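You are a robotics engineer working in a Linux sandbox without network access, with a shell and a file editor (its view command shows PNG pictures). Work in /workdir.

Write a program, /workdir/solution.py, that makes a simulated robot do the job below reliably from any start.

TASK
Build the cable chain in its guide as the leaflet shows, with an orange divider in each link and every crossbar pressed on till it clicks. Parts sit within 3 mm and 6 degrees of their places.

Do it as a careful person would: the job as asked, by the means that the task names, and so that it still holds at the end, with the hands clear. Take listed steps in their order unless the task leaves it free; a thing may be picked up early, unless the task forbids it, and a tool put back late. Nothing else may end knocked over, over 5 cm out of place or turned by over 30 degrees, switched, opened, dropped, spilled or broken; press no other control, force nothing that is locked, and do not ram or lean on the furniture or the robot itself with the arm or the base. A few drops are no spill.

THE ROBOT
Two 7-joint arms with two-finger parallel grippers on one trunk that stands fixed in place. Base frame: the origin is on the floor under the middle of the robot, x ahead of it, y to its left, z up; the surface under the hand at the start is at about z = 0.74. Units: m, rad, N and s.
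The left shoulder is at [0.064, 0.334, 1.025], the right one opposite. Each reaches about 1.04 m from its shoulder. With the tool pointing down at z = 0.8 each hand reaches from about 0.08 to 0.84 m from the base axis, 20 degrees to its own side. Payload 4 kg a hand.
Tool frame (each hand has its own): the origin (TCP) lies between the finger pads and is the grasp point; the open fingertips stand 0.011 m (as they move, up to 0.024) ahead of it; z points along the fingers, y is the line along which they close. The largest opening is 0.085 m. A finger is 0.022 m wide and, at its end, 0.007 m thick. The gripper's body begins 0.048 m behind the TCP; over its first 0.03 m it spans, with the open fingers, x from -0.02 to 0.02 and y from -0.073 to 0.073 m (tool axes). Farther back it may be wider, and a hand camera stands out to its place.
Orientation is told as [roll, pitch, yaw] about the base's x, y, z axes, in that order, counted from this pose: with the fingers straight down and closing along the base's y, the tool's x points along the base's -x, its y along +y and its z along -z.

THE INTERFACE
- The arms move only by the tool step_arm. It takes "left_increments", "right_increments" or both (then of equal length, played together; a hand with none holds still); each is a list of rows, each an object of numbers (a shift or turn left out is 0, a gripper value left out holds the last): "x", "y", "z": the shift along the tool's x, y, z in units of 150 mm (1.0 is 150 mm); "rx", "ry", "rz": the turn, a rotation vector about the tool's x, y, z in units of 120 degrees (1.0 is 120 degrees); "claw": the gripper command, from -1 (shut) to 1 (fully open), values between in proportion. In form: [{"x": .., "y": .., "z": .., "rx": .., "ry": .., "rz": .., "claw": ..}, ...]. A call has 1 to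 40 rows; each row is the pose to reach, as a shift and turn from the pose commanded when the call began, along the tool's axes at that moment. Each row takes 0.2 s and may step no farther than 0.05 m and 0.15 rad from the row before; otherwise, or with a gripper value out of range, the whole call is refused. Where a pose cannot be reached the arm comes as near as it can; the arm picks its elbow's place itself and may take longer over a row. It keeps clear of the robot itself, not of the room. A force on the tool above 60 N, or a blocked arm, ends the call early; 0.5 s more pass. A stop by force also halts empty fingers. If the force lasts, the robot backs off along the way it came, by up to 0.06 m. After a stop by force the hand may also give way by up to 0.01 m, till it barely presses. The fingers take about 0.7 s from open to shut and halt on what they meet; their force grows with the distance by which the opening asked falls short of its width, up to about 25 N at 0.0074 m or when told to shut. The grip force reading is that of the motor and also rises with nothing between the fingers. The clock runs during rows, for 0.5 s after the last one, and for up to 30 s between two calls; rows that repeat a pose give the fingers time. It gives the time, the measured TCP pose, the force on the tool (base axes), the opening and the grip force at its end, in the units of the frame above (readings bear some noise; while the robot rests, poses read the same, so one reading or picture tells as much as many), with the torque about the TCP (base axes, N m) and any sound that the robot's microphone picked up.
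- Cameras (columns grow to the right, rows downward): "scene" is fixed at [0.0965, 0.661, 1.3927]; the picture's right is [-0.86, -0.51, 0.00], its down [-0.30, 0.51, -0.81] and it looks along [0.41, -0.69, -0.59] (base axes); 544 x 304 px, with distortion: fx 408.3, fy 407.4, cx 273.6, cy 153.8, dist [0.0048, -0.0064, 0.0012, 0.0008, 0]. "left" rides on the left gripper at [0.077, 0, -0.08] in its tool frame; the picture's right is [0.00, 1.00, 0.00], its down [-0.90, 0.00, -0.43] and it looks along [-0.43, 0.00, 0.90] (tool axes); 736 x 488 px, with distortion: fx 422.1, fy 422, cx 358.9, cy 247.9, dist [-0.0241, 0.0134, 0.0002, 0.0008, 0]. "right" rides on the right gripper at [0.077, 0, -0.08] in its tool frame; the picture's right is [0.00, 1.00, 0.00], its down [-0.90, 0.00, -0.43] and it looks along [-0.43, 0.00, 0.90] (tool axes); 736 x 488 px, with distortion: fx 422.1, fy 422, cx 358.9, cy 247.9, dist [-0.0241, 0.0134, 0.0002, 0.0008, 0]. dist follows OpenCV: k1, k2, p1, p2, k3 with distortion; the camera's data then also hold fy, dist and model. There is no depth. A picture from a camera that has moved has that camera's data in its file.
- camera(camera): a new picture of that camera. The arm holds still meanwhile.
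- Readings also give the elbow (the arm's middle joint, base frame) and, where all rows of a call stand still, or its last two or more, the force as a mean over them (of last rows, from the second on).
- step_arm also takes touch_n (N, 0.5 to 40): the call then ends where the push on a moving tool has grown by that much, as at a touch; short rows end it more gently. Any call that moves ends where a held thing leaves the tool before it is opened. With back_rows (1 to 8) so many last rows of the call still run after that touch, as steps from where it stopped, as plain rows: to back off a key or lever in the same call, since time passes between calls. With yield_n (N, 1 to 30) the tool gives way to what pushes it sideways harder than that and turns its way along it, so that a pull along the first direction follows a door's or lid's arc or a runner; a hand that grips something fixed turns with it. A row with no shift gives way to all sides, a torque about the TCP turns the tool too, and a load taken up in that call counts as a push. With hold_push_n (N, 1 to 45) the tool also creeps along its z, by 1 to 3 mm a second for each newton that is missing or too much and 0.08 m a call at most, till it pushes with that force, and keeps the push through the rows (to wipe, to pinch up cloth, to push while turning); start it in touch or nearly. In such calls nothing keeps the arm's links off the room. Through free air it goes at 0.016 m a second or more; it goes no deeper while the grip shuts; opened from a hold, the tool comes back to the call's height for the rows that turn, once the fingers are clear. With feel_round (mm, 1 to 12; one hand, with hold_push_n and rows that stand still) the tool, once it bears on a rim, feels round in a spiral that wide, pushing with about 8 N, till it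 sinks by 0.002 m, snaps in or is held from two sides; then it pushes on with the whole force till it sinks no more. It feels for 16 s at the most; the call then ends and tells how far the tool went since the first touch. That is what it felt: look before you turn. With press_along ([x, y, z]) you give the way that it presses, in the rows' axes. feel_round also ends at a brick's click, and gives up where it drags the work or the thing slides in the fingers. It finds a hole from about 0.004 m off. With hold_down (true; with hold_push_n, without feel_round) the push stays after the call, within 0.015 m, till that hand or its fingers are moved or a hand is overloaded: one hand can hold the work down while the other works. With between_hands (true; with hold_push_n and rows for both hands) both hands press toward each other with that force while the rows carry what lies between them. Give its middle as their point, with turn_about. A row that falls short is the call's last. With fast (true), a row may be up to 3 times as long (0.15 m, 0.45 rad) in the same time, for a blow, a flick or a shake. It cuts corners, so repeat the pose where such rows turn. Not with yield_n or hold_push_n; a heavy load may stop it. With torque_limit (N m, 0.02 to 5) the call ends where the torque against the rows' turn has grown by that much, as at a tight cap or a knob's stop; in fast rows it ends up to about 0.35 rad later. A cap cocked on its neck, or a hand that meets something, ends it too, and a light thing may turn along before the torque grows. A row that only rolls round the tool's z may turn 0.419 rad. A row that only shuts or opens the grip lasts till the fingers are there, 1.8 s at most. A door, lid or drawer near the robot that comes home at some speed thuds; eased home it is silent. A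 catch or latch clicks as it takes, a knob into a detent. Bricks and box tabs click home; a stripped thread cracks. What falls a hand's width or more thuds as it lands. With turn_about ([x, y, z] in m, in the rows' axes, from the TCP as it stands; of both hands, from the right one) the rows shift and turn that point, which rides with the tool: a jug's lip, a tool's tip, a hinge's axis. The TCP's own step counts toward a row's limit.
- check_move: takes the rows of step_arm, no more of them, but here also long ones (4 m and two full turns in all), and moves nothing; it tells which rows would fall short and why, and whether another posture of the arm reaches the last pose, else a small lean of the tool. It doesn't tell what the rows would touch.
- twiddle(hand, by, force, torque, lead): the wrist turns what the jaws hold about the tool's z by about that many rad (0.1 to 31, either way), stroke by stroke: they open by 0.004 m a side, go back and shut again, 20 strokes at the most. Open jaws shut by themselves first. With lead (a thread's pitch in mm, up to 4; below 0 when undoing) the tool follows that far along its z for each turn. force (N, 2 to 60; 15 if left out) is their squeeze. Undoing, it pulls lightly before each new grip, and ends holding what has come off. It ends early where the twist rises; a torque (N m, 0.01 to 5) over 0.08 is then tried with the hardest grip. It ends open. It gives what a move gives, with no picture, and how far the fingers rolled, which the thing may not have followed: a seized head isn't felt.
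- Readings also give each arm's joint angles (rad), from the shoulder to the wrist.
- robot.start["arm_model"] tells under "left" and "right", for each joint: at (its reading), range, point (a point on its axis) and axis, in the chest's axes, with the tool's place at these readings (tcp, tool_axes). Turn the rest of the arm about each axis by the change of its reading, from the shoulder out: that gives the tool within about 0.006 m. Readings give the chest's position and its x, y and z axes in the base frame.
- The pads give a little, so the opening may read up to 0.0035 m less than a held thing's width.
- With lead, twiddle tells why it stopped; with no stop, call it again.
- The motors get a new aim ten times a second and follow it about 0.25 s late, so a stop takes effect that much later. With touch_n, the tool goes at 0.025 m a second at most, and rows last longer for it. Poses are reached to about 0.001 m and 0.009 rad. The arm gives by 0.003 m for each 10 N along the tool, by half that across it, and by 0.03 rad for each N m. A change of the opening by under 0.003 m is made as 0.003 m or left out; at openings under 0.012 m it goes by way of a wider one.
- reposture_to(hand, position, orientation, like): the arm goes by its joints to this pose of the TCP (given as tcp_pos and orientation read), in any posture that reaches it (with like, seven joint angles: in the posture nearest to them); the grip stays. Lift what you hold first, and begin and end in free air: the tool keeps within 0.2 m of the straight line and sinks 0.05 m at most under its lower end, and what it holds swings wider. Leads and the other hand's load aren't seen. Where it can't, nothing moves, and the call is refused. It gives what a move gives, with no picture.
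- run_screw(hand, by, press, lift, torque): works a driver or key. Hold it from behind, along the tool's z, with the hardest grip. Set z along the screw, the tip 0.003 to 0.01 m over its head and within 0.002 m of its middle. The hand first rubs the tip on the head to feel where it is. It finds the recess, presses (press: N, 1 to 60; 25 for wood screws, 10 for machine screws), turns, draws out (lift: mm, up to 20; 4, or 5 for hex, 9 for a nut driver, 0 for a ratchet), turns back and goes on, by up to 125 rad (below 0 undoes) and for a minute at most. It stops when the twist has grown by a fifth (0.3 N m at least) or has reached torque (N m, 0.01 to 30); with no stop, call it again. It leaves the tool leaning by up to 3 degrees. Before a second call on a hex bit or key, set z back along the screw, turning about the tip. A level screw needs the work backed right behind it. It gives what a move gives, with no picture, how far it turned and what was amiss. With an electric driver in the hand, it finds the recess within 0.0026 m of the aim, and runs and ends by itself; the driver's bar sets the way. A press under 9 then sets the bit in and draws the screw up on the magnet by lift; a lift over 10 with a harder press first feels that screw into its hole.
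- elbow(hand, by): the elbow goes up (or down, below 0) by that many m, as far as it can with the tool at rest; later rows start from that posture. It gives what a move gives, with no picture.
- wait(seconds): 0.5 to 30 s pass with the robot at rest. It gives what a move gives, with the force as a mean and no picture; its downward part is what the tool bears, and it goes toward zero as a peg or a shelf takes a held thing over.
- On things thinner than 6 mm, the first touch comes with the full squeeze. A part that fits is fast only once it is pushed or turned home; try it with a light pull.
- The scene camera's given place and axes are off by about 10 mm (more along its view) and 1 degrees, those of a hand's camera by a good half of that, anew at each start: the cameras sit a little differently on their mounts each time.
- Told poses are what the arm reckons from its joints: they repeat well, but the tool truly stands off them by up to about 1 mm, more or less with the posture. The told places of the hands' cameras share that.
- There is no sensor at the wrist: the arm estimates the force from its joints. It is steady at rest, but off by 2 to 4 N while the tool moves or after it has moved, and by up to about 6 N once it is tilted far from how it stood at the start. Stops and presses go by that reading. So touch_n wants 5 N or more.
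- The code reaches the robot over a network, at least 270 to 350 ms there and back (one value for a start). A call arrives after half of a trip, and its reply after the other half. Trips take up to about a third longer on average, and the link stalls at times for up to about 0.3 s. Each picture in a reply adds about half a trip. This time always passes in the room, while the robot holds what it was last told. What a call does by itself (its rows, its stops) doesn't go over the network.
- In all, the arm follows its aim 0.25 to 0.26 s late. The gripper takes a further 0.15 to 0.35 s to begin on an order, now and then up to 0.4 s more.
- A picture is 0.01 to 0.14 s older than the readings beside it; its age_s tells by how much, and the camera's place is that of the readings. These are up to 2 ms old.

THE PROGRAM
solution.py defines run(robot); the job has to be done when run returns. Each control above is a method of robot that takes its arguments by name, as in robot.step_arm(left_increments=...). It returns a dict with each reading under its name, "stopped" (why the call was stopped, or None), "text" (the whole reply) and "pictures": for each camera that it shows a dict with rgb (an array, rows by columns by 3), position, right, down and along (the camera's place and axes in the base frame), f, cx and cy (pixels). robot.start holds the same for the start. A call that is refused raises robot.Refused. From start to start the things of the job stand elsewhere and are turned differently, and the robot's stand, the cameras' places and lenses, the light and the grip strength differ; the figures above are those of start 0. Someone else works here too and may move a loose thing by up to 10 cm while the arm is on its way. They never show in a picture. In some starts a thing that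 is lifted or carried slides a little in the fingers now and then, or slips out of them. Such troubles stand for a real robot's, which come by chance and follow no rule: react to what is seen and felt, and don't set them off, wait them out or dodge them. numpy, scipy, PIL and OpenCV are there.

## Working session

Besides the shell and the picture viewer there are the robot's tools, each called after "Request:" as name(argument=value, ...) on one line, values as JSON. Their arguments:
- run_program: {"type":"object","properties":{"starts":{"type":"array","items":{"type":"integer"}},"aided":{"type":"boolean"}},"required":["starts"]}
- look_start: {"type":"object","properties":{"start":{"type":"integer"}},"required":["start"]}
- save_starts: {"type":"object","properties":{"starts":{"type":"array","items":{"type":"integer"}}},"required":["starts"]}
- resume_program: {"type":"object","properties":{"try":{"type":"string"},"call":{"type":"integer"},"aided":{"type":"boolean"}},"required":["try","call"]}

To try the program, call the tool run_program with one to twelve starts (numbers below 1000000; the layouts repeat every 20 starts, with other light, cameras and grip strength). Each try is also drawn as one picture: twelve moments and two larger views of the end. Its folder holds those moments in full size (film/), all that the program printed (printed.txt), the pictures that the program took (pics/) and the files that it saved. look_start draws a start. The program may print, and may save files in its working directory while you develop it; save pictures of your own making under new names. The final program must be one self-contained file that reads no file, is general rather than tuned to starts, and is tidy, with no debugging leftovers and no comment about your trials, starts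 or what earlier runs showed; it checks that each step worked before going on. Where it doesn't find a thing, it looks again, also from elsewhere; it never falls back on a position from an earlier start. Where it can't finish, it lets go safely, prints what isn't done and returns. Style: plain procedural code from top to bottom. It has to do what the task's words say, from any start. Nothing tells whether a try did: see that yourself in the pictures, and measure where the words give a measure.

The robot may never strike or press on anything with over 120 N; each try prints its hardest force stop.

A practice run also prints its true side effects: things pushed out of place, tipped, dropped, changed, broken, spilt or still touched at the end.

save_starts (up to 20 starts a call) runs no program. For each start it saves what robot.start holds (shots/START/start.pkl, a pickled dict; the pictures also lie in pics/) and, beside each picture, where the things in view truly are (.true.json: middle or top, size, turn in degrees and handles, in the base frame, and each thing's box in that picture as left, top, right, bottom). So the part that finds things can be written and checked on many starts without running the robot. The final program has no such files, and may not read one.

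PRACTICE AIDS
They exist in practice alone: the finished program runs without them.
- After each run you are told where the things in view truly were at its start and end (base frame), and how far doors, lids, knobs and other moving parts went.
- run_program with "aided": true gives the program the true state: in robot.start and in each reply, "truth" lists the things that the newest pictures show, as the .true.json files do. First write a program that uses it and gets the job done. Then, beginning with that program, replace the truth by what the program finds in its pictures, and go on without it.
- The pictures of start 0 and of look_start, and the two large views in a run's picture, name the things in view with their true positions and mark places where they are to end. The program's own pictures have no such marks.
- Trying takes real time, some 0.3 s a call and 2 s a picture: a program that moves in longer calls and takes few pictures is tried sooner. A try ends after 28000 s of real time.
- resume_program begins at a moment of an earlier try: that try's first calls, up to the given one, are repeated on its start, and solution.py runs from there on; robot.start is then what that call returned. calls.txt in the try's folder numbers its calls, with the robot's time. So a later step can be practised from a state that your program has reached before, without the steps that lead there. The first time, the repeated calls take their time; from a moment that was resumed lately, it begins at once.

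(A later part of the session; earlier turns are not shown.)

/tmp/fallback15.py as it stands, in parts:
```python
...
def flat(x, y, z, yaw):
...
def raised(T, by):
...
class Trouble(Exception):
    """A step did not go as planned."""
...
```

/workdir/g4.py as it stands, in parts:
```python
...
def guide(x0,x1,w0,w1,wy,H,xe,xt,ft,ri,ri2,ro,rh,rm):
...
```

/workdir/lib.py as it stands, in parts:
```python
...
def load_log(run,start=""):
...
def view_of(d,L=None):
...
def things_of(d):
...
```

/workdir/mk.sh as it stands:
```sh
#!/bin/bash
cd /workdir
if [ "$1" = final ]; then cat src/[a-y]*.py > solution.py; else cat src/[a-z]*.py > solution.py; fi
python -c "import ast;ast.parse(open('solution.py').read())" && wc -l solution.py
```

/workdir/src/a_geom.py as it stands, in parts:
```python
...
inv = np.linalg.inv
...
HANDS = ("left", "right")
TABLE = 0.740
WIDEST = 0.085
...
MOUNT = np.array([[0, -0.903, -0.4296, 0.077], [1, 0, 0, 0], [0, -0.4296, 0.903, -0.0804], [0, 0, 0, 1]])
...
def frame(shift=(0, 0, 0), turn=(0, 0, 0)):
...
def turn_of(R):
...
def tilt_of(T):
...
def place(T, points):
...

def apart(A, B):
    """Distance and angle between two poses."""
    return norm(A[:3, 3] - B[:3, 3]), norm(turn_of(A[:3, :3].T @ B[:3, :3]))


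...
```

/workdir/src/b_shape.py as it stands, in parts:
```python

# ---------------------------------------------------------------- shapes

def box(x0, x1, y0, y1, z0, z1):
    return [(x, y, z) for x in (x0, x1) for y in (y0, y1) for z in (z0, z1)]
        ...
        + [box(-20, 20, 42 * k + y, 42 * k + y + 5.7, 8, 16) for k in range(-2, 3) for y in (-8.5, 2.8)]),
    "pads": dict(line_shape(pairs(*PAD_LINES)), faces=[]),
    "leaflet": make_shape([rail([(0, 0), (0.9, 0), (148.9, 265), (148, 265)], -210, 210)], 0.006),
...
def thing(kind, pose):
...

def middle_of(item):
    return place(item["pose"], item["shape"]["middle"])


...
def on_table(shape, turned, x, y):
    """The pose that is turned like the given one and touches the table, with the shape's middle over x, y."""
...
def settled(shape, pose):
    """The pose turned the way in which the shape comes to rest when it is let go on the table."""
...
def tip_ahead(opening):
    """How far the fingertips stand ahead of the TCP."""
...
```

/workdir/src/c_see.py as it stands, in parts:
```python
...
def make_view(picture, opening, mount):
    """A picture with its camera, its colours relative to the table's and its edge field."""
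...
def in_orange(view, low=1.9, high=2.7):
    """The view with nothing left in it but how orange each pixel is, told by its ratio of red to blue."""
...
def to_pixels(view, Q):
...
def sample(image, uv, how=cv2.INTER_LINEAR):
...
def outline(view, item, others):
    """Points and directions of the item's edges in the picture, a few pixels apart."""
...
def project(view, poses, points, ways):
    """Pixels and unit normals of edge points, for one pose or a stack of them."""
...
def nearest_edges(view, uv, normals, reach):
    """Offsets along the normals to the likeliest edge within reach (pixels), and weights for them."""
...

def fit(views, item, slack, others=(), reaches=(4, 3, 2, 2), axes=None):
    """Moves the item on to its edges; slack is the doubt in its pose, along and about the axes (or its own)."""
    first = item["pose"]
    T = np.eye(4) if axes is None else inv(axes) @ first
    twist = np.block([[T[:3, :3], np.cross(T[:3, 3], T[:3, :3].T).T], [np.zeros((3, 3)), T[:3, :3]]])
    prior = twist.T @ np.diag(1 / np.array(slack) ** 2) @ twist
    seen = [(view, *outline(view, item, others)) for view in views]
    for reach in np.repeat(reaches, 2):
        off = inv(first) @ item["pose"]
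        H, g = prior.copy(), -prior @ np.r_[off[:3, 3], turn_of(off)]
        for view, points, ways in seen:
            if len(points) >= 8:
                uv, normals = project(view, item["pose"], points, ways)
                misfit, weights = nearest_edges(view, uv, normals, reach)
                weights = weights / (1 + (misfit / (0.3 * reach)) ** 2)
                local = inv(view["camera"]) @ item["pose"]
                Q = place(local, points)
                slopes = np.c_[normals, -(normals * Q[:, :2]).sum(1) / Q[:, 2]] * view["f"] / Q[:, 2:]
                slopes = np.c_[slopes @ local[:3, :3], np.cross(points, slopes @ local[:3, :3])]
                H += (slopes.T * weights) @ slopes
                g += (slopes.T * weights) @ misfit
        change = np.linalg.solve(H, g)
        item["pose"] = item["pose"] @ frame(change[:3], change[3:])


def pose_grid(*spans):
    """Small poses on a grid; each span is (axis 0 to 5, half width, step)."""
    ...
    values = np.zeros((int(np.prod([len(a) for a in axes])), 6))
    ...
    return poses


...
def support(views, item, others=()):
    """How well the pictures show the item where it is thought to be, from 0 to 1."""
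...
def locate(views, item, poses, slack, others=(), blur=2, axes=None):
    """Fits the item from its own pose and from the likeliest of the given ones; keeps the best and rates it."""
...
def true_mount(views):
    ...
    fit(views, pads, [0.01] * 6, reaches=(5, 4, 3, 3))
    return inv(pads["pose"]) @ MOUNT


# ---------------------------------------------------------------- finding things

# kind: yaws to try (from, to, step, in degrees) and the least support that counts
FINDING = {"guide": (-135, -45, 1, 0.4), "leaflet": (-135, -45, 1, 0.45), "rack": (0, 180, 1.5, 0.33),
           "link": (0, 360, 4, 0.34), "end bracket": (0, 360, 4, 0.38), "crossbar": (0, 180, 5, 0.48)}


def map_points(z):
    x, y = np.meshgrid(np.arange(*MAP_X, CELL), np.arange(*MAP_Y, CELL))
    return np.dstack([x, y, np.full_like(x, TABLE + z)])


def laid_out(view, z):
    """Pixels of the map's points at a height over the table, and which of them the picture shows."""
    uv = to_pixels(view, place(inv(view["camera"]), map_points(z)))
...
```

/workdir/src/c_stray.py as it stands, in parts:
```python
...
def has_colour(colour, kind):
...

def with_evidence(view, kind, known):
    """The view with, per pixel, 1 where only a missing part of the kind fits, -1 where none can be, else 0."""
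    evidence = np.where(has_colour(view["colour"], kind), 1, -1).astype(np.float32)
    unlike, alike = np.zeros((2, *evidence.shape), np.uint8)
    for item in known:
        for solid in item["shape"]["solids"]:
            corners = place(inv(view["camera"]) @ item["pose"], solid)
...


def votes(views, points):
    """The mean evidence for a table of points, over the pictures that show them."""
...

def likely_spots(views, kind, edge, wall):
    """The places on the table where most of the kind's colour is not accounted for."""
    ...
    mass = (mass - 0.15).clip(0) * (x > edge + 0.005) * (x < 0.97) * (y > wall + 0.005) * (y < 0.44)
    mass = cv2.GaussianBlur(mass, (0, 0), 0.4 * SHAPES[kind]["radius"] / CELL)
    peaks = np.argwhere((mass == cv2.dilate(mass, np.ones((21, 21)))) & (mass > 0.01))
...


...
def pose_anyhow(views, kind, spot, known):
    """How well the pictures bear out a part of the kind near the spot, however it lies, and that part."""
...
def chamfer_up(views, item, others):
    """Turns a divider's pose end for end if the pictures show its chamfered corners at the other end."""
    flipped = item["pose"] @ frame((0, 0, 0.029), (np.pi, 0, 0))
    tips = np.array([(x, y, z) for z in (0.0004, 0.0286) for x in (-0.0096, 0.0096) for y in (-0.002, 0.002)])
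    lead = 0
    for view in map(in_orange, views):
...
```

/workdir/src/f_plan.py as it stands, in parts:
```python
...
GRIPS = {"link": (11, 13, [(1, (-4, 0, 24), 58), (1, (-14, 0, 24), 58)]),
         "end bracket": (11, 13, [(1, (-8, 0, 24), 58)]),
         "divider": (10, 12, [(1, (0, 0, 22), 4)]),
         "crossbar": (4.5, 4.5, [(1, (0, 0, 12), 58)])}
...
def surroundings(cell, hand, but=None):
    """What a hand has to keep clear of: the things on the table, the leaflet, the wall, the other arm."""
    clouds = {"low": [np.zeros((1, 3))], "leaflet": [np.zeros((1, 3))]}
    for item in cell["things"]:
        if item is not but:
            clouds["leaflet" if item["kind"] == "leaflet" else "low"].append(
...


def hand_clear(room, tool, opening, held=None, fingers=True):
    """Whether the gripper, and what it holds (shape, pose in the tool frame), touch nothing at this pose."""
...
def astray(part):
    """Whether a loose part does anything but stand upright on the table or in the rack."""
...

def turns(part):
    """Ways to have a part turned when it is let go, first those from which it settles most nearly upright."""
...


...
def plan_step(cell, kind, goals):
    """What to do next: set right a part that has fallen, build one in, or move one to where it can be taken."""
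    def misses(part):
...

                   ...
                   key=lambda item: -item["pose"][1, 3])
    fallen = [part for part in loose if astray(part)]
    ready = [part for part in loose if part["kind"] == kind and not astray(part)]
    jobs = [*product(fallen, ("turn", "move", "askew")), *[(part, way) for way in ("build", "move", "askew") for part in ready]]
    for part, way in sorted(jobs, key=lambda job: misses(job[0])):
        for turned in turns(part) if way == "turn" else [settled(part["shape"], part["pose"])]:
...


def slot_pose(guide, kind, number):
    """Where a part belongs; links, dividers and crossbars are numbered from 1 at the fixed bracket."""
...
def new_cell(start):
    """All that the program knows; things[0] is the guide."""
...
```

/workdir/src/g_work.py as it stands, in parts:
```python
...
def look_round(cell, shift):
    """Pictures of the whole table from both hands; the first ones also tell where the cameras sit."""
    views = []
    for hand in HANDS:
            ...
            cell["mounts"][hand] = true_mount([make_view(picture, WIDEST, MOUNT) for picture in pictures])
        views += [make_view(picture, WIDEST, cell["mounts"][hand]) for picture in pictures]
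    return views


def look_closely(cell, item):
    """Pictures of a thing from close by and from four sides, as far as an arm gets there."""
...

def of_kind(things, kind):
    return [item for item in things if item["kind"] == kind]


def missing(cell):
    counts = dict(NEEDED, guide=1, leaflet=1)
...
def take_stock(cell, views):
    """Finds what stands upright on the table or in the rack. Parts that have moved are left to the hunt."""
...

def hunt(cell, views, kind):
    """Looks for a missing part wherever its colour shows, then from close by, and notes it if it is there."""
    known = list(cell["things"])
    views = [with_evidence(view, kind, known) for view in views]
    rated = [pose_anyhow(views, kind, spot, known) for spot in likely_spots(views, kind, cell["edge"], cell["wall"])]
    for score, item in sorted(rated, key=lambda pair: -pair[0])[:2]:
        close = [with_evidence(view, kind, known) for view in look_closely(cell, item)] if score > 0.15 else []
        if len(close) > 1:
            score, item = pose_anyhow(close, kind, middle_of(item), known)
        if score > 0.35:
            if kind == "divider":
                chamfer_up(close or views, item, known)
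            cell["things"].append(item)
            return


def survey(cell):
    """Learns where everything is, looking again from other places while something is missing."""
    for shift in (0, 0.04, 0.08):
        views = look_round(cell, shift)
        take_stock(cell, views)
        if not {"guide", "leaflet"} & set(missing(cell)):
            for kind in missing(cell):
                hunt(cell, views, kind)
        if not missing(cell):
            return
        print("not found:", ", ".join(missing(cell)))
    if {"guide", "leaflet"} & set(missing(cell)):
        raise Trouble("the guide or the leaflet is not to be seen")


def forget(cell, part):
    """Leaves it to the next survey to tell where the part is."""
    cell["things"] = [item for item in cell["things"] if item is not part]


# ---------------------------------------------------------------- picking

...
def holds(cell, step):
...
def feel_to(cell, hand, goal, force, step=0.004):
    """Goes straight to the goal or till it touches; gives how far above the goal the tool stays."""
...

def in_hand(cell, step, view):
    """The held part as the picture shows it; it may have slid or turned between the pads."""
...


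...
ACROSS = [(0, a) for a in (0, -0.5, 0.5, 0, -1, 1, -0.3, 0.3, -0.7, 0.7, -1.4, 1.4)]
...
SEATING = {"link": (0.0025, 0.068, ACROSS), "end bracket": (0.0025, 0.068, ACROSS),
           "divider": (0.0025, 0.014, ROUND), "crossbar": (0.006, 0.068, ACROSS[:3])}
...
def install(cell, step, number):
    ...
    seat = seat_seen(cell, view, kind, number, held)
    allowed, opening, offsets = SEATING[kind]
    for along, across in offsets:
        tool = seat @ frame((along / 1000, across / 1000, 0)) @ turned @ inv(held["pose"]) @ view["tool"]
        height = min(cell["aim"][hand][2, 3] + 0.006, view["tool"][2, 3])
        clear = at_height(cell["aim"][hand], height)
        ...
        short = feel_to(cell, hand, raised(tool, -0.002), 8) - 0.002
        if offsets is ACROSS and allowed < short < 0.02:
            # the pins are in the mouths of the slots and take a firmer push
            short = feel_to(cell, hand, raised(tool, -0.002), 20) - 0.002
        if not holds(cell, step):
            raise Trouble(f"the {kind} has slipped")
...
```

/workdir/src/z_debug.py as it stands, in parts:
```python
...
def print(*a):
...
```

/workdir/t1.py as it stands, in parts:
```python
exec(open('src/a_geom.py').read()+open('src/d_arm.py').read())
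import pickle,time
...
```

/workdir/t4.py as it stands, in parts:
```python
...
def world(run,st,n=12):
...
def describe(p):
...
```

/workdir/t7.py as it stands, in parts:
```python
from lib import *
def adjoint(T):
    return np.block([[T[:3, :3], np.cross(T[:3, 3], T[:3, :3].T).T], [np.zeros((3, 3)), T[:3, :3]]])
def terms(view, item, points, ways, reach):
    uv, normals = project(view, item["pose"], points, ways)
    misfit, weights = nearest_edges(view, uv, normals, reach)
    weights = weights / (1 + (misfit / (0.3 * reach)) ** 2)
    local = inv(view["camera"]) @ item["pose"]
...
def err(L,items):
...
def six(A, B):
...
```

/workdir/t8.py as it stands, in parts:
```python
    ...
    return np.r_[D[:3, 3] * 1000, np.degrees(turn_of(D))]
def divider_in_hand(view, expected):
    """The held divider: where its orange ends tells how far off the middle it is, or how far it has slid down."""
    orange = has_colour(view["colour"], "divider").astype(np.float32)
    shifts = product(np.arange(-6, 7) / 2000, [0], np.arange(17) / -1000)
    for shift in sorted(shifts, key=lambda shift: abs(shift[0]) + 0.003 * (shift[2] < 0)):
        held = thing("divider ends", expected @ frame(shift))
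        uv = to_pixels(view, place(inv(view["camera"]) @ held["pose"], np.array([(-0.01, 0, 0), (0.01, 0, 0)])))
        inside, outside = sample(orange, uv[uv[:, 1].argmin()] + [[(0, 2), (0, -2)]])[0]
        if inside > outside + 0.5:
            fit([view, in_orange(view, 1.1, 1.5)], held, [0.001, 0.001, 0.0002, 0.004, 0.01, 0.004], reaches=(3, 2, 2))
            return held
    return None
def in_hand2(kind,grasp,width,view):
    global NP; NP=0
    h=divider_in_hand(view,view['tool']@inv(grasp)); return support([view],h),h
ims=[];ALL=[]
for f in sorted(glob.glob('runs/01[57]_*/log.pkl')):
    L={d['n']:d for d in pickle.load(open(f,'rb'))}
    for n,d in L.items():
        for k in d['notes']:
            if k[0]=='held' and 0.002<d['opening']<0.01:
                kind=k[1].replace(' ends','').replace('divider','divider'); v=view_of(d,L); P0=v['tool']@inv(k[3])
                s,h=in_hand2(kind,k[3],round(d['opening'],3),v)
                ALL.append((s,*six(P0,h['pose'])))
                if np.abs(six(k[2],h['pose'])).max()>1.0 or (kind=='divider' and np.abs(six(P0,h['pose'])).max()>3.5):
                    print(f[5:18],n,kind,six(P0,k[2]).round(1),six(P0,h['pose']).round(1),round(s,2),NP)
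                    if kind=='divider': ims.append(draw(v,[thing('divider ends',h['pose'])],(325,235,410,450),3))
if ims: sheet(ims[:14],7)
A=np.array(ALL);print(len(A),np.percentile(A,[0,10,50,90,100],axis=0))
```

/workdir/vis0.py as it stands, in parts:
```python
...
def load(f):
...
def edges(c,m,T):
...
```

```bash
cd /workdir && cat > /tmp/ed.py <<'E'
def sub(f,a,b):
    s=open('/workdir/src/'+f).read()
    assert s.count(a)==1,(f,a,s.count(a))
    open('/workdir/src/'+f,'w').write(s.replace(a,b))
def cut(f,a,b,new):
    s=open('/workdir/src/'+f).read()
    i=s.index(a); j=s.index(b,i+1) if b else len(s)
    open('/workdir/src/'+f,'w').write(s[:i]+new+s[j:])
E
cat > /tmp/e1.py <<'E'
exec(open('/tmp/ed.py').read())
sub('a_geom.py','def apart(A, B):','''def adjoint(T):
    """The matrix that carries a small shift and turn from the frame T into the frame that T is told in."""
    return np.block([[T[:3, :3], np.cross(T[:3, 3], T[:3, :3].T).T], [np.zeros((3, 3)), T[:3, :3]]])


def apart(A, B):''')
cut('c_see.py','def fit(','def pose_grid','''def edge_terms(view, item, points, ways, reach):
    """Normal equations for the small move of the item that brings its outline on to the picture's edges."""
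    if len(points) < 8:
        return np.zeros((6, 6)), np.zeros(6)
    uv, normals = project(view, item["pose"], points, ways)
    misfit, weights = nearest_edges(view, uv, normals, reach)
    weights = weights / (1 + (misfit / (0.3 * reach)) ** 2)
    local = inv(view["camera"]) @ item["pose"]
    Q = place(local, points)
    slopes = np.c_[normals, -(normals * Q[:, :2]).sum(1) / Q[:, 2]] * view["f"] / Q[:, 2:]
    slopes = np.c_[slopes @ local[:3, :3], np.cross(points, slopes @ local[:3, :3])]
    return (slopes.T * weights) @ slopes, (slopes.T * weights) @ misfit


def fit(views, item, slack, others=(), reaches=(4, 3, 2, 2), axes=None):
    """Moves the item on to its edges; slack is the doubt in its pose, along and about the axes (or its own)."""
    first = item["pose"]
    twist = np.eye(6) if axes is None else adjoint(inv(axes) @ first)
    prior = twist.T @ np.diag(1 / np.array(slack) ** 2) @ twist
    seen = [(view, *outline(view, item, others)) for view in views]
    for reach in np.repeat(reaches, 2):
        off = inv(first) @ item["pose"]
        terms = [edge_terms(view, item, points, ways, reach) for view, points, ways in seen]
        change = np.linalg.solve(prior + sum(H for H, _ in terms),
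                                 sum(g for _, g in terms) - prior @ np.r_[off[:3, 3], turn_of(off)])
        item["pose"] = item["pose"] @ frame(change[:3], change[3:])


''')
sub('c_see.py','''    return inv(pads["pose"]) @ MOUNT
''','''    return inv(pads["pose"]) @ MOUNT


def refined_mount(views, things):
    """The mount corrected so that one camera's views also agree on the things found; they are corrected too."""
    seen = [(view, item, *outline(view, item, things)) for view in views
            for item in things + [thing("pads", view["tool"])] if item["kind"] not in ("divider", "leaflet")]
    for reach in (4, 4, 3, 3, 2, 2):
        H, g = np.eye(6) / 0.01 ** 2, np.zeros(6)
        for view, item, points, ways in seen:
            terms, twist = edge_terms(view, item, points, ways, reach), adjoint(inv(item["pose"]) @ view["camera"])
            H, g = H + twist.T @ terms[0] @ twist, g - twist.T @ terms[1]
        change = np.linalg.solve(H, g)
        for view in views:
            view["camera"] = view["camera"] @ frame(change[:3], change[3:])
    return inv(views[0]["tool"]) @ views[0]["camera"]
''')
cut('c_stray.py','def with_evidence','    unlike, alike','''def on_open_table(cell, points):
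    """Which points lie over the table and not behind the leaflet."""
    local = place(inv(of_kind(cell["things"], "leaflet")[0]["pose"]), points)
    x, y = points[..., 0], points[..., 1]
    behind = (np.abs(local[..., 0]) < 0.21) & (local[..., 1] > 0)
    return (x > cell["edge"] + 0.003) & (x < 1.0) & (y > cell["wall"] + 0.003) & (y < 0.45) & ~behind


def with_evidence(cell, view, kind):
    """The view with, per pixel, 1 where only a missing part of the kind fits, -1 where none can be, else 0."""
    evidence = np.where(has_colour(view["colour"], kind), 1, -1).astype(np.float32)
    v, u = np.indices(evidence.shape)
    rays = np.dstack([(u - view["cx"]) / view["f"], (v - view["cy"]) / view["fy"], 1 + 0 * u]) @ view["camera"][:3, :3].T
    eye = view["camera"][:3, 3]
    beyond = ~on_open_table(cell, eye + rays * (TABLE - eye[2]) / np.minimum(rays[..., 2:], -1e-3))
    evidence[beyond] = evidence[beyond].clip(None, 0)
''')
sub('c_stray.py','    for item in known:\n        for solid','    for item in cell["things"]:\n        for solid')
cut('c_stray.py','def likely_spots','    mass = cv2.Gauss','''def likely_spots(cell, views, kind):
    """The places on the table where most of the kind's colour is not accounted for."""
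    spots = map_points(0)
    mass = np.max([votes(views, map_points(z)) for z in (0.003, 0.012, 0.024, 0.04)], axis=0)
    mass = (mass - 0.15).clip(0) * on_open_table(cell, spots)
''')
sub('c_stray.py','''    tips = np.array([(x, y, z) for z in (0.0004, 0.0286) for x in (-0.0096, 0.0096) for y in (-0.002, 0.002)])
''','')
sub('b_shape.py','def middle_of','''def of_kind(things, kind):
    return [item for item in things if item["kind"] == kind]


def middle_of''')
sub('g_work.py','''def of_kind(things, kind):
    return [item for item in things if item["kind"] == kind]


''','')
sub('g_work.py','''        views += [make_view(picture, WIDEST, cell["mounts"][hand]) for picture in pictures]
    return views''','''        views[hand] = [make_view(picture, WIDEST, cell["mounts"][hand]) for picture in pictures]
    return views''')
sub('g_work.py','''where the cameras sit."""
    views = []''','''where the cameras sit."""
    views = {}''')
cut('g_work.py','def hunt(','def forget','''def hunt(cell, views, kind):
    """Looks for a missing part wherever its colour shows, then from close by, and notes it if it is there."""
    known = cell["things"]
    views = [with_evidence(cell, view, kind) for view in views]
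    rated = [pose_anyhow(views, kind, spot, known) for spot in likely_spots(cell, views, kind)]
    for score, item in sorted(rated, key=lambda pair: -pair[0])[:2]:
        close = [with_evidence(cell, view, kind) for view in look_closely(cell, item)] if score > 0.15 else []
        if len(close) > 1:
            score, item = pose_anyhow(close, kind, middle_of(item), known)
        if score > 0.35 and on_open_table(cell, middle_of(item)):
            if kind == "divider":
                chamfer_up(close or views, item, known)
            known.append(item)
            return


def survey(cell):
    """Learns where everything is, looking again from other places while something is missing."""
    for shift in (0, 0.04, 0.08):
        taken = look_round(cell, shift)
        views = taken["left"] + taken["right"]
        if not cell["things"]:
            take_stock(cell, views)
            cell["mounts"] = {hand: refined_mount(taken[hand], cell["things"]) for hand in HANDS}
            cell["things"] = []
        take_stock(cell, views)
        if not {"guide", "leaflet"} & set(missing(cell)):
            for kind in missing(cell):
                hunt(cell, views, kind)
        if not missing(cell):
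            return
        print("not found:", ", ".join(missing(cell)))
    if {"guide", "leaflet"} & set(missing(cell)):
        raise Trouble("the guide or the leaflet is not to be seen")


''')
cut('g_work.py','def in_hand(','\n\n# ------','''def divider_in_hand(view, expected):
    """The held divider, if the end of its orange shows it; that tells its offset, or how far it has slid down."""
    orange = has_colour(view["colour"], "divider").astype(np.float32)
    shifts = product(np.arange(-6, 7) / 2000, [0], np.arange(17) / -1000)
    for shift in sorted(shifts, key=lambda shift: abs(shift[0]) + 0.003 * (shift[2] < 0)):
        held = thing("divider ends", expected @ frame(shift))
        uv = to_pixels(view, place(inv(view["camera"]) @ held["pose"], np.array([(-0.01, 0, 0), (0.01, 0, 0)])))
        inside, outside = sample(orange, uv[uv[:, 1].argmin()] + [[(0, 2), (0, -2)]])[0]
        if inside > outside + 0.5:
            slack = [0.001, 0.001, 0.0002, 0.004, 0.01, 0.004]
            fit([view, in_orange(view, 1.1, 1.5)], held, slack, reaches=(3, 2, 2))
            return held
    return None


def in_hand(cell, step, view):
    """The held part as the picture shows it; it may have slid or turned between the pads."""
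    kind = step["part"]["kind"]
    held = thing(kind, view["tool"] @ inv(step["grasp"]["pose"]))
    if kind == "divider":
        held = divider_in_hand(view, held["pose"])
    else:
        pads = view["tool"] @ frame((0, 0, tip_ahead(step["grasp"]["width"]) - 0.008))
        slides = frame((0, 0, 0.006)) @ pose_grid((0, 0.008, 0.001), (2, 0.01, 0.001), (4, 0.48, 0.04))
        slack = [0.002, 0.001, 0.0005, 0.004, 0.015, 0.004]
        locate([view], held, pads @ slides @ inv(pads) @ held["pose"], slack, axes=pads)
    if not holds(cell, step) or held is None or support([view], held) < 0.3:
        raise Trouble(f"the {kind} has slipped")
    return held
''')
sub('g_work.py','''        height = min(cell["aim"]''','''        if not hand_clear(room, tool, opening, fingers=False):
            raise Trouble(f"the {kind} has turned too far in the fingers")
        height = min(cell["aim"]''')
sub('g_work.py','''    allowed, opening, offsets = SEATING[kind]
''','''    allowed, opening, offsets = SEATING[kind]
    room = surroundings(cell, hand, but=step["part"])
''')
sub('f_plan.py','def turns(part):','''def in_the_way(part, guide):
    """Whether a loose part takes up room that the chain or the fingers that build it need."""
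    x, y, z = place(inv(guide["pose"]) @ part["pose"], part["shape"]["skin"]).T
    return ((x > -0.03) & (x < 0.345) & (np.abs(y) < np.where(z > 0.016, 0.048, 0.033))).any()


def turns(part):''')
sub('f_plan.py','''    fallen = [part for part in loose if astray(part)]
    ready = [part for part in loose if part["kind"] == kind and not astray(part)]
    jobs = [*product(fallen, ("turn", "move", "askew")), *[(part, way) for way in ("build", "move", "askew") for part in ready]]
''','''    amiss = [part for part in loose if astray(part) or in_the_way(part, cell["things"][0])]
    ready = [part for part in of_kind(loose, kind) if not astray(part)]
    jobs = [(part, way) for part in amiss for way in ("turn", "move", "askew")]
    jobs += [(part, way) for way in ("build", "move", "askew") for part in ready]
''')
sub('f_plan.py','set right a part that has fallen, build','set right a part that lies amiss, build')
E
python /tmp/e1.py && cat > /tmp/s.py <<'E'
import sys; sys.path.insert(0,'/workdir')
from t7 import *
for run,st in [(17,40),(17,42),(17,53),(15,1013)]:
    L=load_log(run,st); cell=new_cell(pickle.load(open(f'shots/{st%20}/start.pkl','rb')))
    taken={h:[view_of(L[n],L) for n in range(1,12) if L[n]['hand']==h] for h in HANDS}; V=taken['left']+taken['right']
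    C=[v['camera'] for v in V]
    for k in range(2):
        t=time.time();cell['things']=[]; take_stock(cell,V); its=[t for t in cell['things'] if t['kind'] not in('divider','leaflet')]
        print(st,missing(cell),round(np.mean([support(V,it,its) for it in its]),3),err(L,its),six(C[0],V[0]['camera']).round(2),six(C[-1],V[-1]['camera']).round(2),[in_the_way(p,its[0]) for p in its[2:]].count(True),round(time.time()-t))
        for h in HANDS: refined_mount(taken[h],cell['things'])
E
python /tmp/s.py
```

```text
40 ['link'] 0.592 [1.    0.951] [ 0.  0.  0. -0. -0. -0.] [-0.  0.  0.  0.  0.  0.] 0 18Traceback (most recent call last):
  File "/tmp/s.py", line 10, in <module>
    for h in HANDS: refined_mount(taken[h],cell['things'])
                    ~~~~~~~~~~~~~^^^^^^^^^^^^^^^^^^^^^^^^^
  File "<string>", line 504, in refined_mount
  File "<string>", line 370, in outline
  File "<string>", line 354, in in_sight
KeyError: 'radius'
```

```bash
cd /workdir && sed -i 's/"pads": dict(line_shape(pairs(\*PAD_LINES)), faces=\[\]),/"pads": dict(line_shape(pairs(*PAD_LINES)), faces=[], radius=0.06),/' src/b_shape.py && python /tmp/s.py
```

```text
40 ['link'] 0.592 [1.    0.951] [ 0.  0.  0. -0. -0. -0.] [-0.  0.  0.  0.  0.  0.] 0 19
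40 [] 0.634 [0.643 0.494] [-0.21 -0.29  0.1  -0.2   0.07 -0.08] [-0.07 -0.04  0.09 -0.01  0.03 -0.01] 0 19
42 [] 0.644 [0.757 0.96 ] [0. 0. 0. 0. 0. 0.] [ 0. -0.  0.  0. -0.  0.] 1 17
42 [] 0.65 [0.799 0.963] [-0.15 -0.02 -0.02 -0.02  0.06 -0.04] [-0.09 -0.04  0.06 -0.02  0.03 -0.02] 1 20
53 [] 0.623 [0.954 0.91 ] [-0.  0.  0. -0.  0.  0.] [ 0.  0.  0. -0. -0. -0.] 1 18
53 [] 0.64 [0.985 0.77 ] [ 0.1   0.03  0.05  0.02 -0.02  0.06] [ 0.31 -0.11  0.17 -0.05 -0.11  0.1 ] 1 18
1013 [] 0.648 None [-0. -0.  0.  0. -0. -0.] [-0.  0.  0.  0. -0. -0.] 1 18
1013 [] 0.662 None [ 0.2  -0.1   0.14 -0.01 -0.04  0.13] [ 0.2  -0.15  0.2  -0.04 -0.08  0.06] 1 19
```

```bash
cd /workdir && cat > /tmp/s.py <<'E'
import sys; sys.path.insert(0,'/workdir')
from t7 import *
W=pickle.load(open('worlds.pkl','rb'))
WW={s:[thing(k,P) for k,P in W[s][0]] for s in W}
for run,sts in ((15,(1000,1002,1004,1007,1009,1010,1011,1013)),(17,(40,42,49,53))):
    for st in sts: WW[st]=things_of(load_log(run,st)[12])
for s,T in WW.items():
    for p in T:
        if p['kind'] in GRIPS:
            x,y,z=place(inv(T[0]['pose'])@p['pose'],p['shape']['skin']).T
            m=(x>-0.03)&(x<0.345)
            if m.any() and np.abs(y[m]).min()<0.056: print(s,s%20,p['kind'],p['pose'][:2,3],np.abs(y[m]).min().round(4),x[m][np.abs(y[m]).argmin()].round(3),in_the_way(p,T[0]))
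E
python /tmp/s.py; grep -A8 -m1 "^==" runs/015_start1013/full.txt; grep -A8 -m1 "^==" runs/017_start53/full.txt
```

```text
1 1 link [0.785 0.081] 0.0555 -0.03 False
1 1 crossbar [ 0.653 -0.275] 0.0321 0.291 True
22 2 end bracket [0.514 0.179] 0.0548 -0.005 False
22 2 crossbar [ 0.66  -0.201] 0.0285 0.332 True
23 3 link [0.402 0.109] 0.0554 0.004 False
23 3 link [0.583 0.043] 0.0497 0.068 False
25 5 link [0.721 0.04 ] 0.0347 0.073 True
27 7 crossbar [ 0.721 -0.314] 0.0439 0.335 False
34 14 crossbar [ 0.645 -0.175] 0.0352 0.336 False
35 15 crossbar [ 0.677 -0.141] 0.0434 0.278 False
36 16 crossbar [ 0.546 -0.275] 0.0488 0.344 False
1002 2 end bracket [0.517 0.18 ] 0.0549 -0.005 False
1002 2 crossbar [ 0.662 -0.2  ] 0.0286 0.332 True
1007 7 crossbar [ 0.72  -0.315] 0.0448 0.334 False
1013 13 link [0.523 0.108] 0.0368 0.01 True
42 2 end bracket [0.515 0.181] 0.0545 -0.005 False
42 2 crossbar [ 0.661 -0.2  ] 0.0292 0.333 True
53 13 link [0.522 0.108] 0.0368 0.01 True
== t83 link at [0.41 0.17] left lean -0 building True
  #12 spot True [-0.86 -0.5   0.14] 0.62
   feel 8 short 0.1 off [0.08 0.28] F [-1.8, -0.9, 0.1]  
  #13 held [-0.49  0.1  -0.67  0.13  2.66 -0.02] 0.62 0.058
   seat [0.23 0.09 1.34 0.   0.   0.  ]
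   feel 8 short 11.7 off [ 0.36 -0.17] F [0.2, 0.5, 2.1] stop 
   feel 8 short 11.9 off [ 0.46 -0.27] F [-0.1, 1.2, 0.4] stop 
   feel 8 short 12.0 off [-0.04 -0.27] F [0.4, 0.3, 0.9] stop 
   feel 8 short 11.8 off [ 0.36 -0.07] F [0.9, 1.0, 0.4] stop 
== t83 link at [0.41 0.17] left lean -0 build
  #12 spot True [-0.75 -0.69  0.09] 0.62
   feel 8 short -0.3 off [-0.03  0.1 ] F [-0.1, 0.0, -0.2]  
  #13 held [-0.11 -0.01  0.58 -0.06  0.06  0.05] 0.58 0.058
   seat [ 0.38  0.21  0.62 -0.   -0.    0.  ]
   feel 8 short 13.0 off [0.5  0.13] F [0.1, 0.4, 2.0] stop 
   feel 20 short 12.2 off [ 0.6  -0.07] F [-4.2, 2.3, 19.0]  
   feel 8 short 12.4 off [ 1.1  -0.07] F [-1.9, 1.3, 18.4]  
   feel 20 short 12.3 off [ 1.1  -0.07] F [-1.9, 1.4, 18.5]  
```

```bash
cd /workdir && python - <<'E'
import glob,re,numpy as np,collections
C=collections.defaultdict(list)
for f in sorted(glob.glob('runs/01[3-7]_*/full.txt')):
    L=open(f).read().split('\n'); kind=None
    for i,l in enumerate(L):
        if l.startswith('=='): kind=l.split()[2]
        if l.startswith('   seat'):
            S=[]
            for x in L[i+1:]:
                if not x.startswith('   feel'): break
                S.append((x.split()[1],float(x.split()[3])))
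            if kind in('link','end'):
                if len(S)>1 and S[-1][0]=='8' and not any('seated' in x for x in L[i:i+len(S)+2]) and f<'runs/017': S=S[:-1] if S[-1][1]<1 and S[-2][1]<4.5 else S
                C[kind].append(len(S))
                if any(4.5<s<22 for _,s in S): print(f[5:19],kind,S)
            else: C[kind].append(sum(s>(8 if kind=='crossbar' else 4.5) and a=='8' for a,s in S)+1)
for k in C: print(k,sorted(collections.Counter(C[k]).items()))
E
```

```text
015_start1002/ end [('8', 35.3), ('8', 12.3), ('8', 10.8), ('8', 9.6), ('8', 3.4)]
015_start1013/ link [('8', 11.7), ('8', 11.9), ('8', 12.0), ('8', 11.8), ('8', 11.7), ('8', 11.7), ('8', 11.7), ('8', 11.6), ('8', 11.8), ('8', 11.8), ('8', 11.8), ('8', 11.4)]
015_start1013/ link [('8', 12.5), ('8', 12.5), ('8', 12.5), ('8', 12.7), ('8', 12.5), ('8', 12.4), ('8', 12.4), ('8', 12.3), ('8', 12.4), ('8', 12.3), ('8', 12.7), ('8', 12.2)]
015_start1013/ link [('8', 11.2), ('8', 11.6), ('8', 1.6)]
017_start42/fu end [('8', 7.5), ('20', 5.5), ('8', 1.4)]
017_start53/fu link [('8', 13.0), ('20', 12.2), ('8', 12.4), ('20', 12.3), ('8', 12.2), ('20', 12.2), ('8', 12.9), ('20', 12.1), ('8', 12.8), ('20', 12.1), ('8', 12.9), ('20', 12.0), ('8', 12.6), ('20', 12.1), ('8', 12.5), ('20', 11.6), ('8', 0.7)]
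link [(1, 67), (2, 11), (3, 4), (4, 2), (5, 2), (10, 1), (12, 8), (17, 1)]
end [(1, 11), (2, 1), (3, 2), (5, 1), (7, 1)]
divider [(1, 51), (2, 12), (5, 1), (12, 1)]
crossbar [(1, 48)]
```

```bash
cd /workdir && cat > /tmp/e1.py <<'E'
exec(open('/tmp/ed.py').read())
sub('g_work.py','''        if offsets is ACROSS and allowed < short < 0.02:
            # the pins are in the mouths of the slots and take a firmer push
            short = feel_to(cell, hand, raised(tool, -0.002), 20) - 0.002
''','')
E
python /tmp/e1.py; python - <<'E'
import glob,re,numpy as np,collections
for f in sorted(glob.glob('runs/01[3-7]_*/full.txt')):
    L=open(f).read().split('\n'); kind=None
    for i,l in enumerate(L):
        if l.startswith('=='): kind=l.split()[2]; head=l
        if l.startswith('   seat'):
            S=[]
            for x in L[i+1:]:
                if not x.startswith('   feel'): break
                S.append(float(x.split()[3]))
            if len(S)>3 and kind in('link','end') and max(S)>20: print(f[5:19],head[3:50],L[i-1].strip(),l.strip()[:26],S)
E
```

```text
013_start0/ful t181 link at [0.43 0.26] left lean -0 building  #25 held [ 0.31 -0.03  0.21 -0.05 -0.08  0.05] 0.6 0.058 seat [ 1.48 -0.01  0.85 -0 [34.7, 34.7, 35.2, 1.2]
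013_start0/ful t321 link at [ 0.34 -0.1 ] right lean -0 buildi #31 held [-0.95 -0.01 -0.23 -0.01  2.21 -0.07] 0.61 0.058 seat [-0.52  1.82  1.12 -0 [35.9, 35.7, 35.7, 1.9]
013_start8/ful t389 end bracket at [0.62 0.21] right lean 21 b #35 held [ 0.44 -0.02 -0.44 -0.14  0.07 -0.02] 0.66 0.058 seat [ 0.41  0.29 -0.21  0 [35.4, 35.0, 35.7, 35.7, 34.1, 35.7, 1.8]
014_start46/fu t294 link at [0.41 0.14] left lean -0 building  #37 held [-0.21  0.02 -0.42  0.08  1.61 -0.1 ] 0.6 0.058 seat [ 1.63  0.4   1.23 -0 [35.7, 35.8, 35.8, 35.7, 35.6, 35.7, 35.7, 35.9, 35.8, 35.8, 35.8, 35.9]
014_start46/fu t440 link at [0.42 0.14] left lean -0 building  #50 held [ 0.61  0.1   0.21  0.24 -0.15  0.08] 0.6 0.058 seat [ 1.46  0.41  1.27 -0 [35.8, 36.1, 35.8, 35.8, 35.9, 35.6, 35.9, 35.9, 35.8, 35.9, 35.9, 35.8]
014_start46/fu t680 link at [0.35 0.2 ] left lean -0 building  #75 held [ 0.4  -0.03  0.38 -0.13 -0.21 -0.01] 0.59 0.058 seat [ 1.56  0.22  1.36 -0 [35.8, 36.0, 35.6, 35.6, 35.9, 35.7, 35.6, 35.9, 35.5, 35.6, 35.4, 35.8]
014_start46/fu t917 link at [0.42 0.17] left lean -0 building  #100 held [-0.02  0.11  0.32  0.28 -0.13  0.08] 0.59 0.058 seat [ 1.6   0.38  1.27 -0 [35.9, 35.9, 35.8, 36.0, 35.9, 35.7, 35.7, 35.8, 35.8, 35.7, 35.6, 35.7]
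014_start55/fu t413 link at [ 0.48 -0.02] left lean -0 buildin #51 held [ 0.3   0.06  0.77  0.13 -0.34 -0.08] 0.57 0.058 seat [-0.09  0.69  0.71 -0 [47.1, 46.6, 39.2, 39.3, 38.5, 39.6, 38.8, 39.1, 39.1, 39.3, 38.7, 39.4]
015_start1002/ t375 end bracket at [0.52 0.18] right lean 7 bu #35 held [ 0.07  0.01  0.23  0.05  0.   -0.02] 0.53 0.058 seat [-0.31  0.44  0.64 -0 [35.3, 12.3, 10.8, 9.6, 3.4]
017_start42/fu t365 link at [ 0.47 -0.09] right lean 0 build #38 held [ 0.49  0.04  0.76 -0.01 -0.12  0.04] 0.56 0.0581 seat [ 0.15  0.57  0.72 -0 [35.8, 35.8, 36.0, 34.9, 36.1, 35.9, 34.6, 35.6, 36.2, 2.0]
017_start49/fu t240 link at [0.49 0.22] left lean 0 build #29 held [ 0.52 -0.02 -0.35 -0.01 -0.32 -0.31] 0.62 0.0579 seat [ 0.12 -0.71  0.9  -0 [35.2, 35.2, 35.1, 34.9, 1.3]
017_start49/fu t301 link at [0.49 0.08] left lean 0 build #32 held [ 0.46  0.04  0.01  0.06 -0.26  0.03] 0.6 0.0579 seat [ 0.43 -0.38  0.76 -0 [35.3, 35.4, 35.1, 35.0, 1.2]
017_start53/fu t288 link at [ 0.4  -0.21] right lean 0 build #25 held [-1.03 -0.21 -2.05 -0.41  3.25 -0.05] 0.51 0.058 seat [-1.44 -0.66  0.47 -0 [33.9, 35.2, 35.4, 35.5, 35.7, 35.6, 35.4, 35.6, 35.6, 35.5, 35.2, 35.5]
```

```bash
cd /workdir && cat > t9.py <<'E'
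from t4 import *
for st,n in ((49,96),(53,111),(42,124)):
    L=load_log(17,st); cell=world(17,st,n)
    for t in cell['things']:
        if t['kind']=='divider' and abs(t['pose'][2,3]-0.748)<0.001 and tilt_of(t['pose'])<0.1 and not t['built']: t['rack']=1
    G=slot_pose(cell['things'][0]['pose'],'divider',3)
    for k in range(5):
        t0=time.time(); p=plan_step(cell,'divider',[G,G@flat(0,0,0,np.pi)])
        if not p: print('NONE'); break
        print(st,p['part']['kind'],p['part']['pose'][:2,3],describe(p),round(time.time()-t0))
        part=p['part']
        if p['way']=='build': break
        part['pose']=on_table(part['shape'],settled(part['shape'],p['goal']),*place(p['goal'],part['shape']['middle'])[:2])
E
python t9.py
```

```text
49 divider [ 0.508 -0.13 ] L46(>-45 w4 turn c2.0 t0) 5
49 divider [ 0.45 -0.08] R0 0
53 divider [ 0.56  -0.342] R22(>-58 w4 turn c2.1 t10) 3
53 divider [0.467 0.   ] R0 0
42 divider [ 0.523 -0.279] R0(>0 w29 move c0.3 t90) 2
42 divider [ 0.481 -0.096] L45(>-45 w20 turn c2.1 t0) 27
42 divider [0.468 0.12 ] R0 0
```

```bash
cd /workdir && sed -i 's/^DROP = .*/DROP = {"divider": 0.4}/' src/z_debug.py && ./mk.sh
```

```text
1730 solution.py
```

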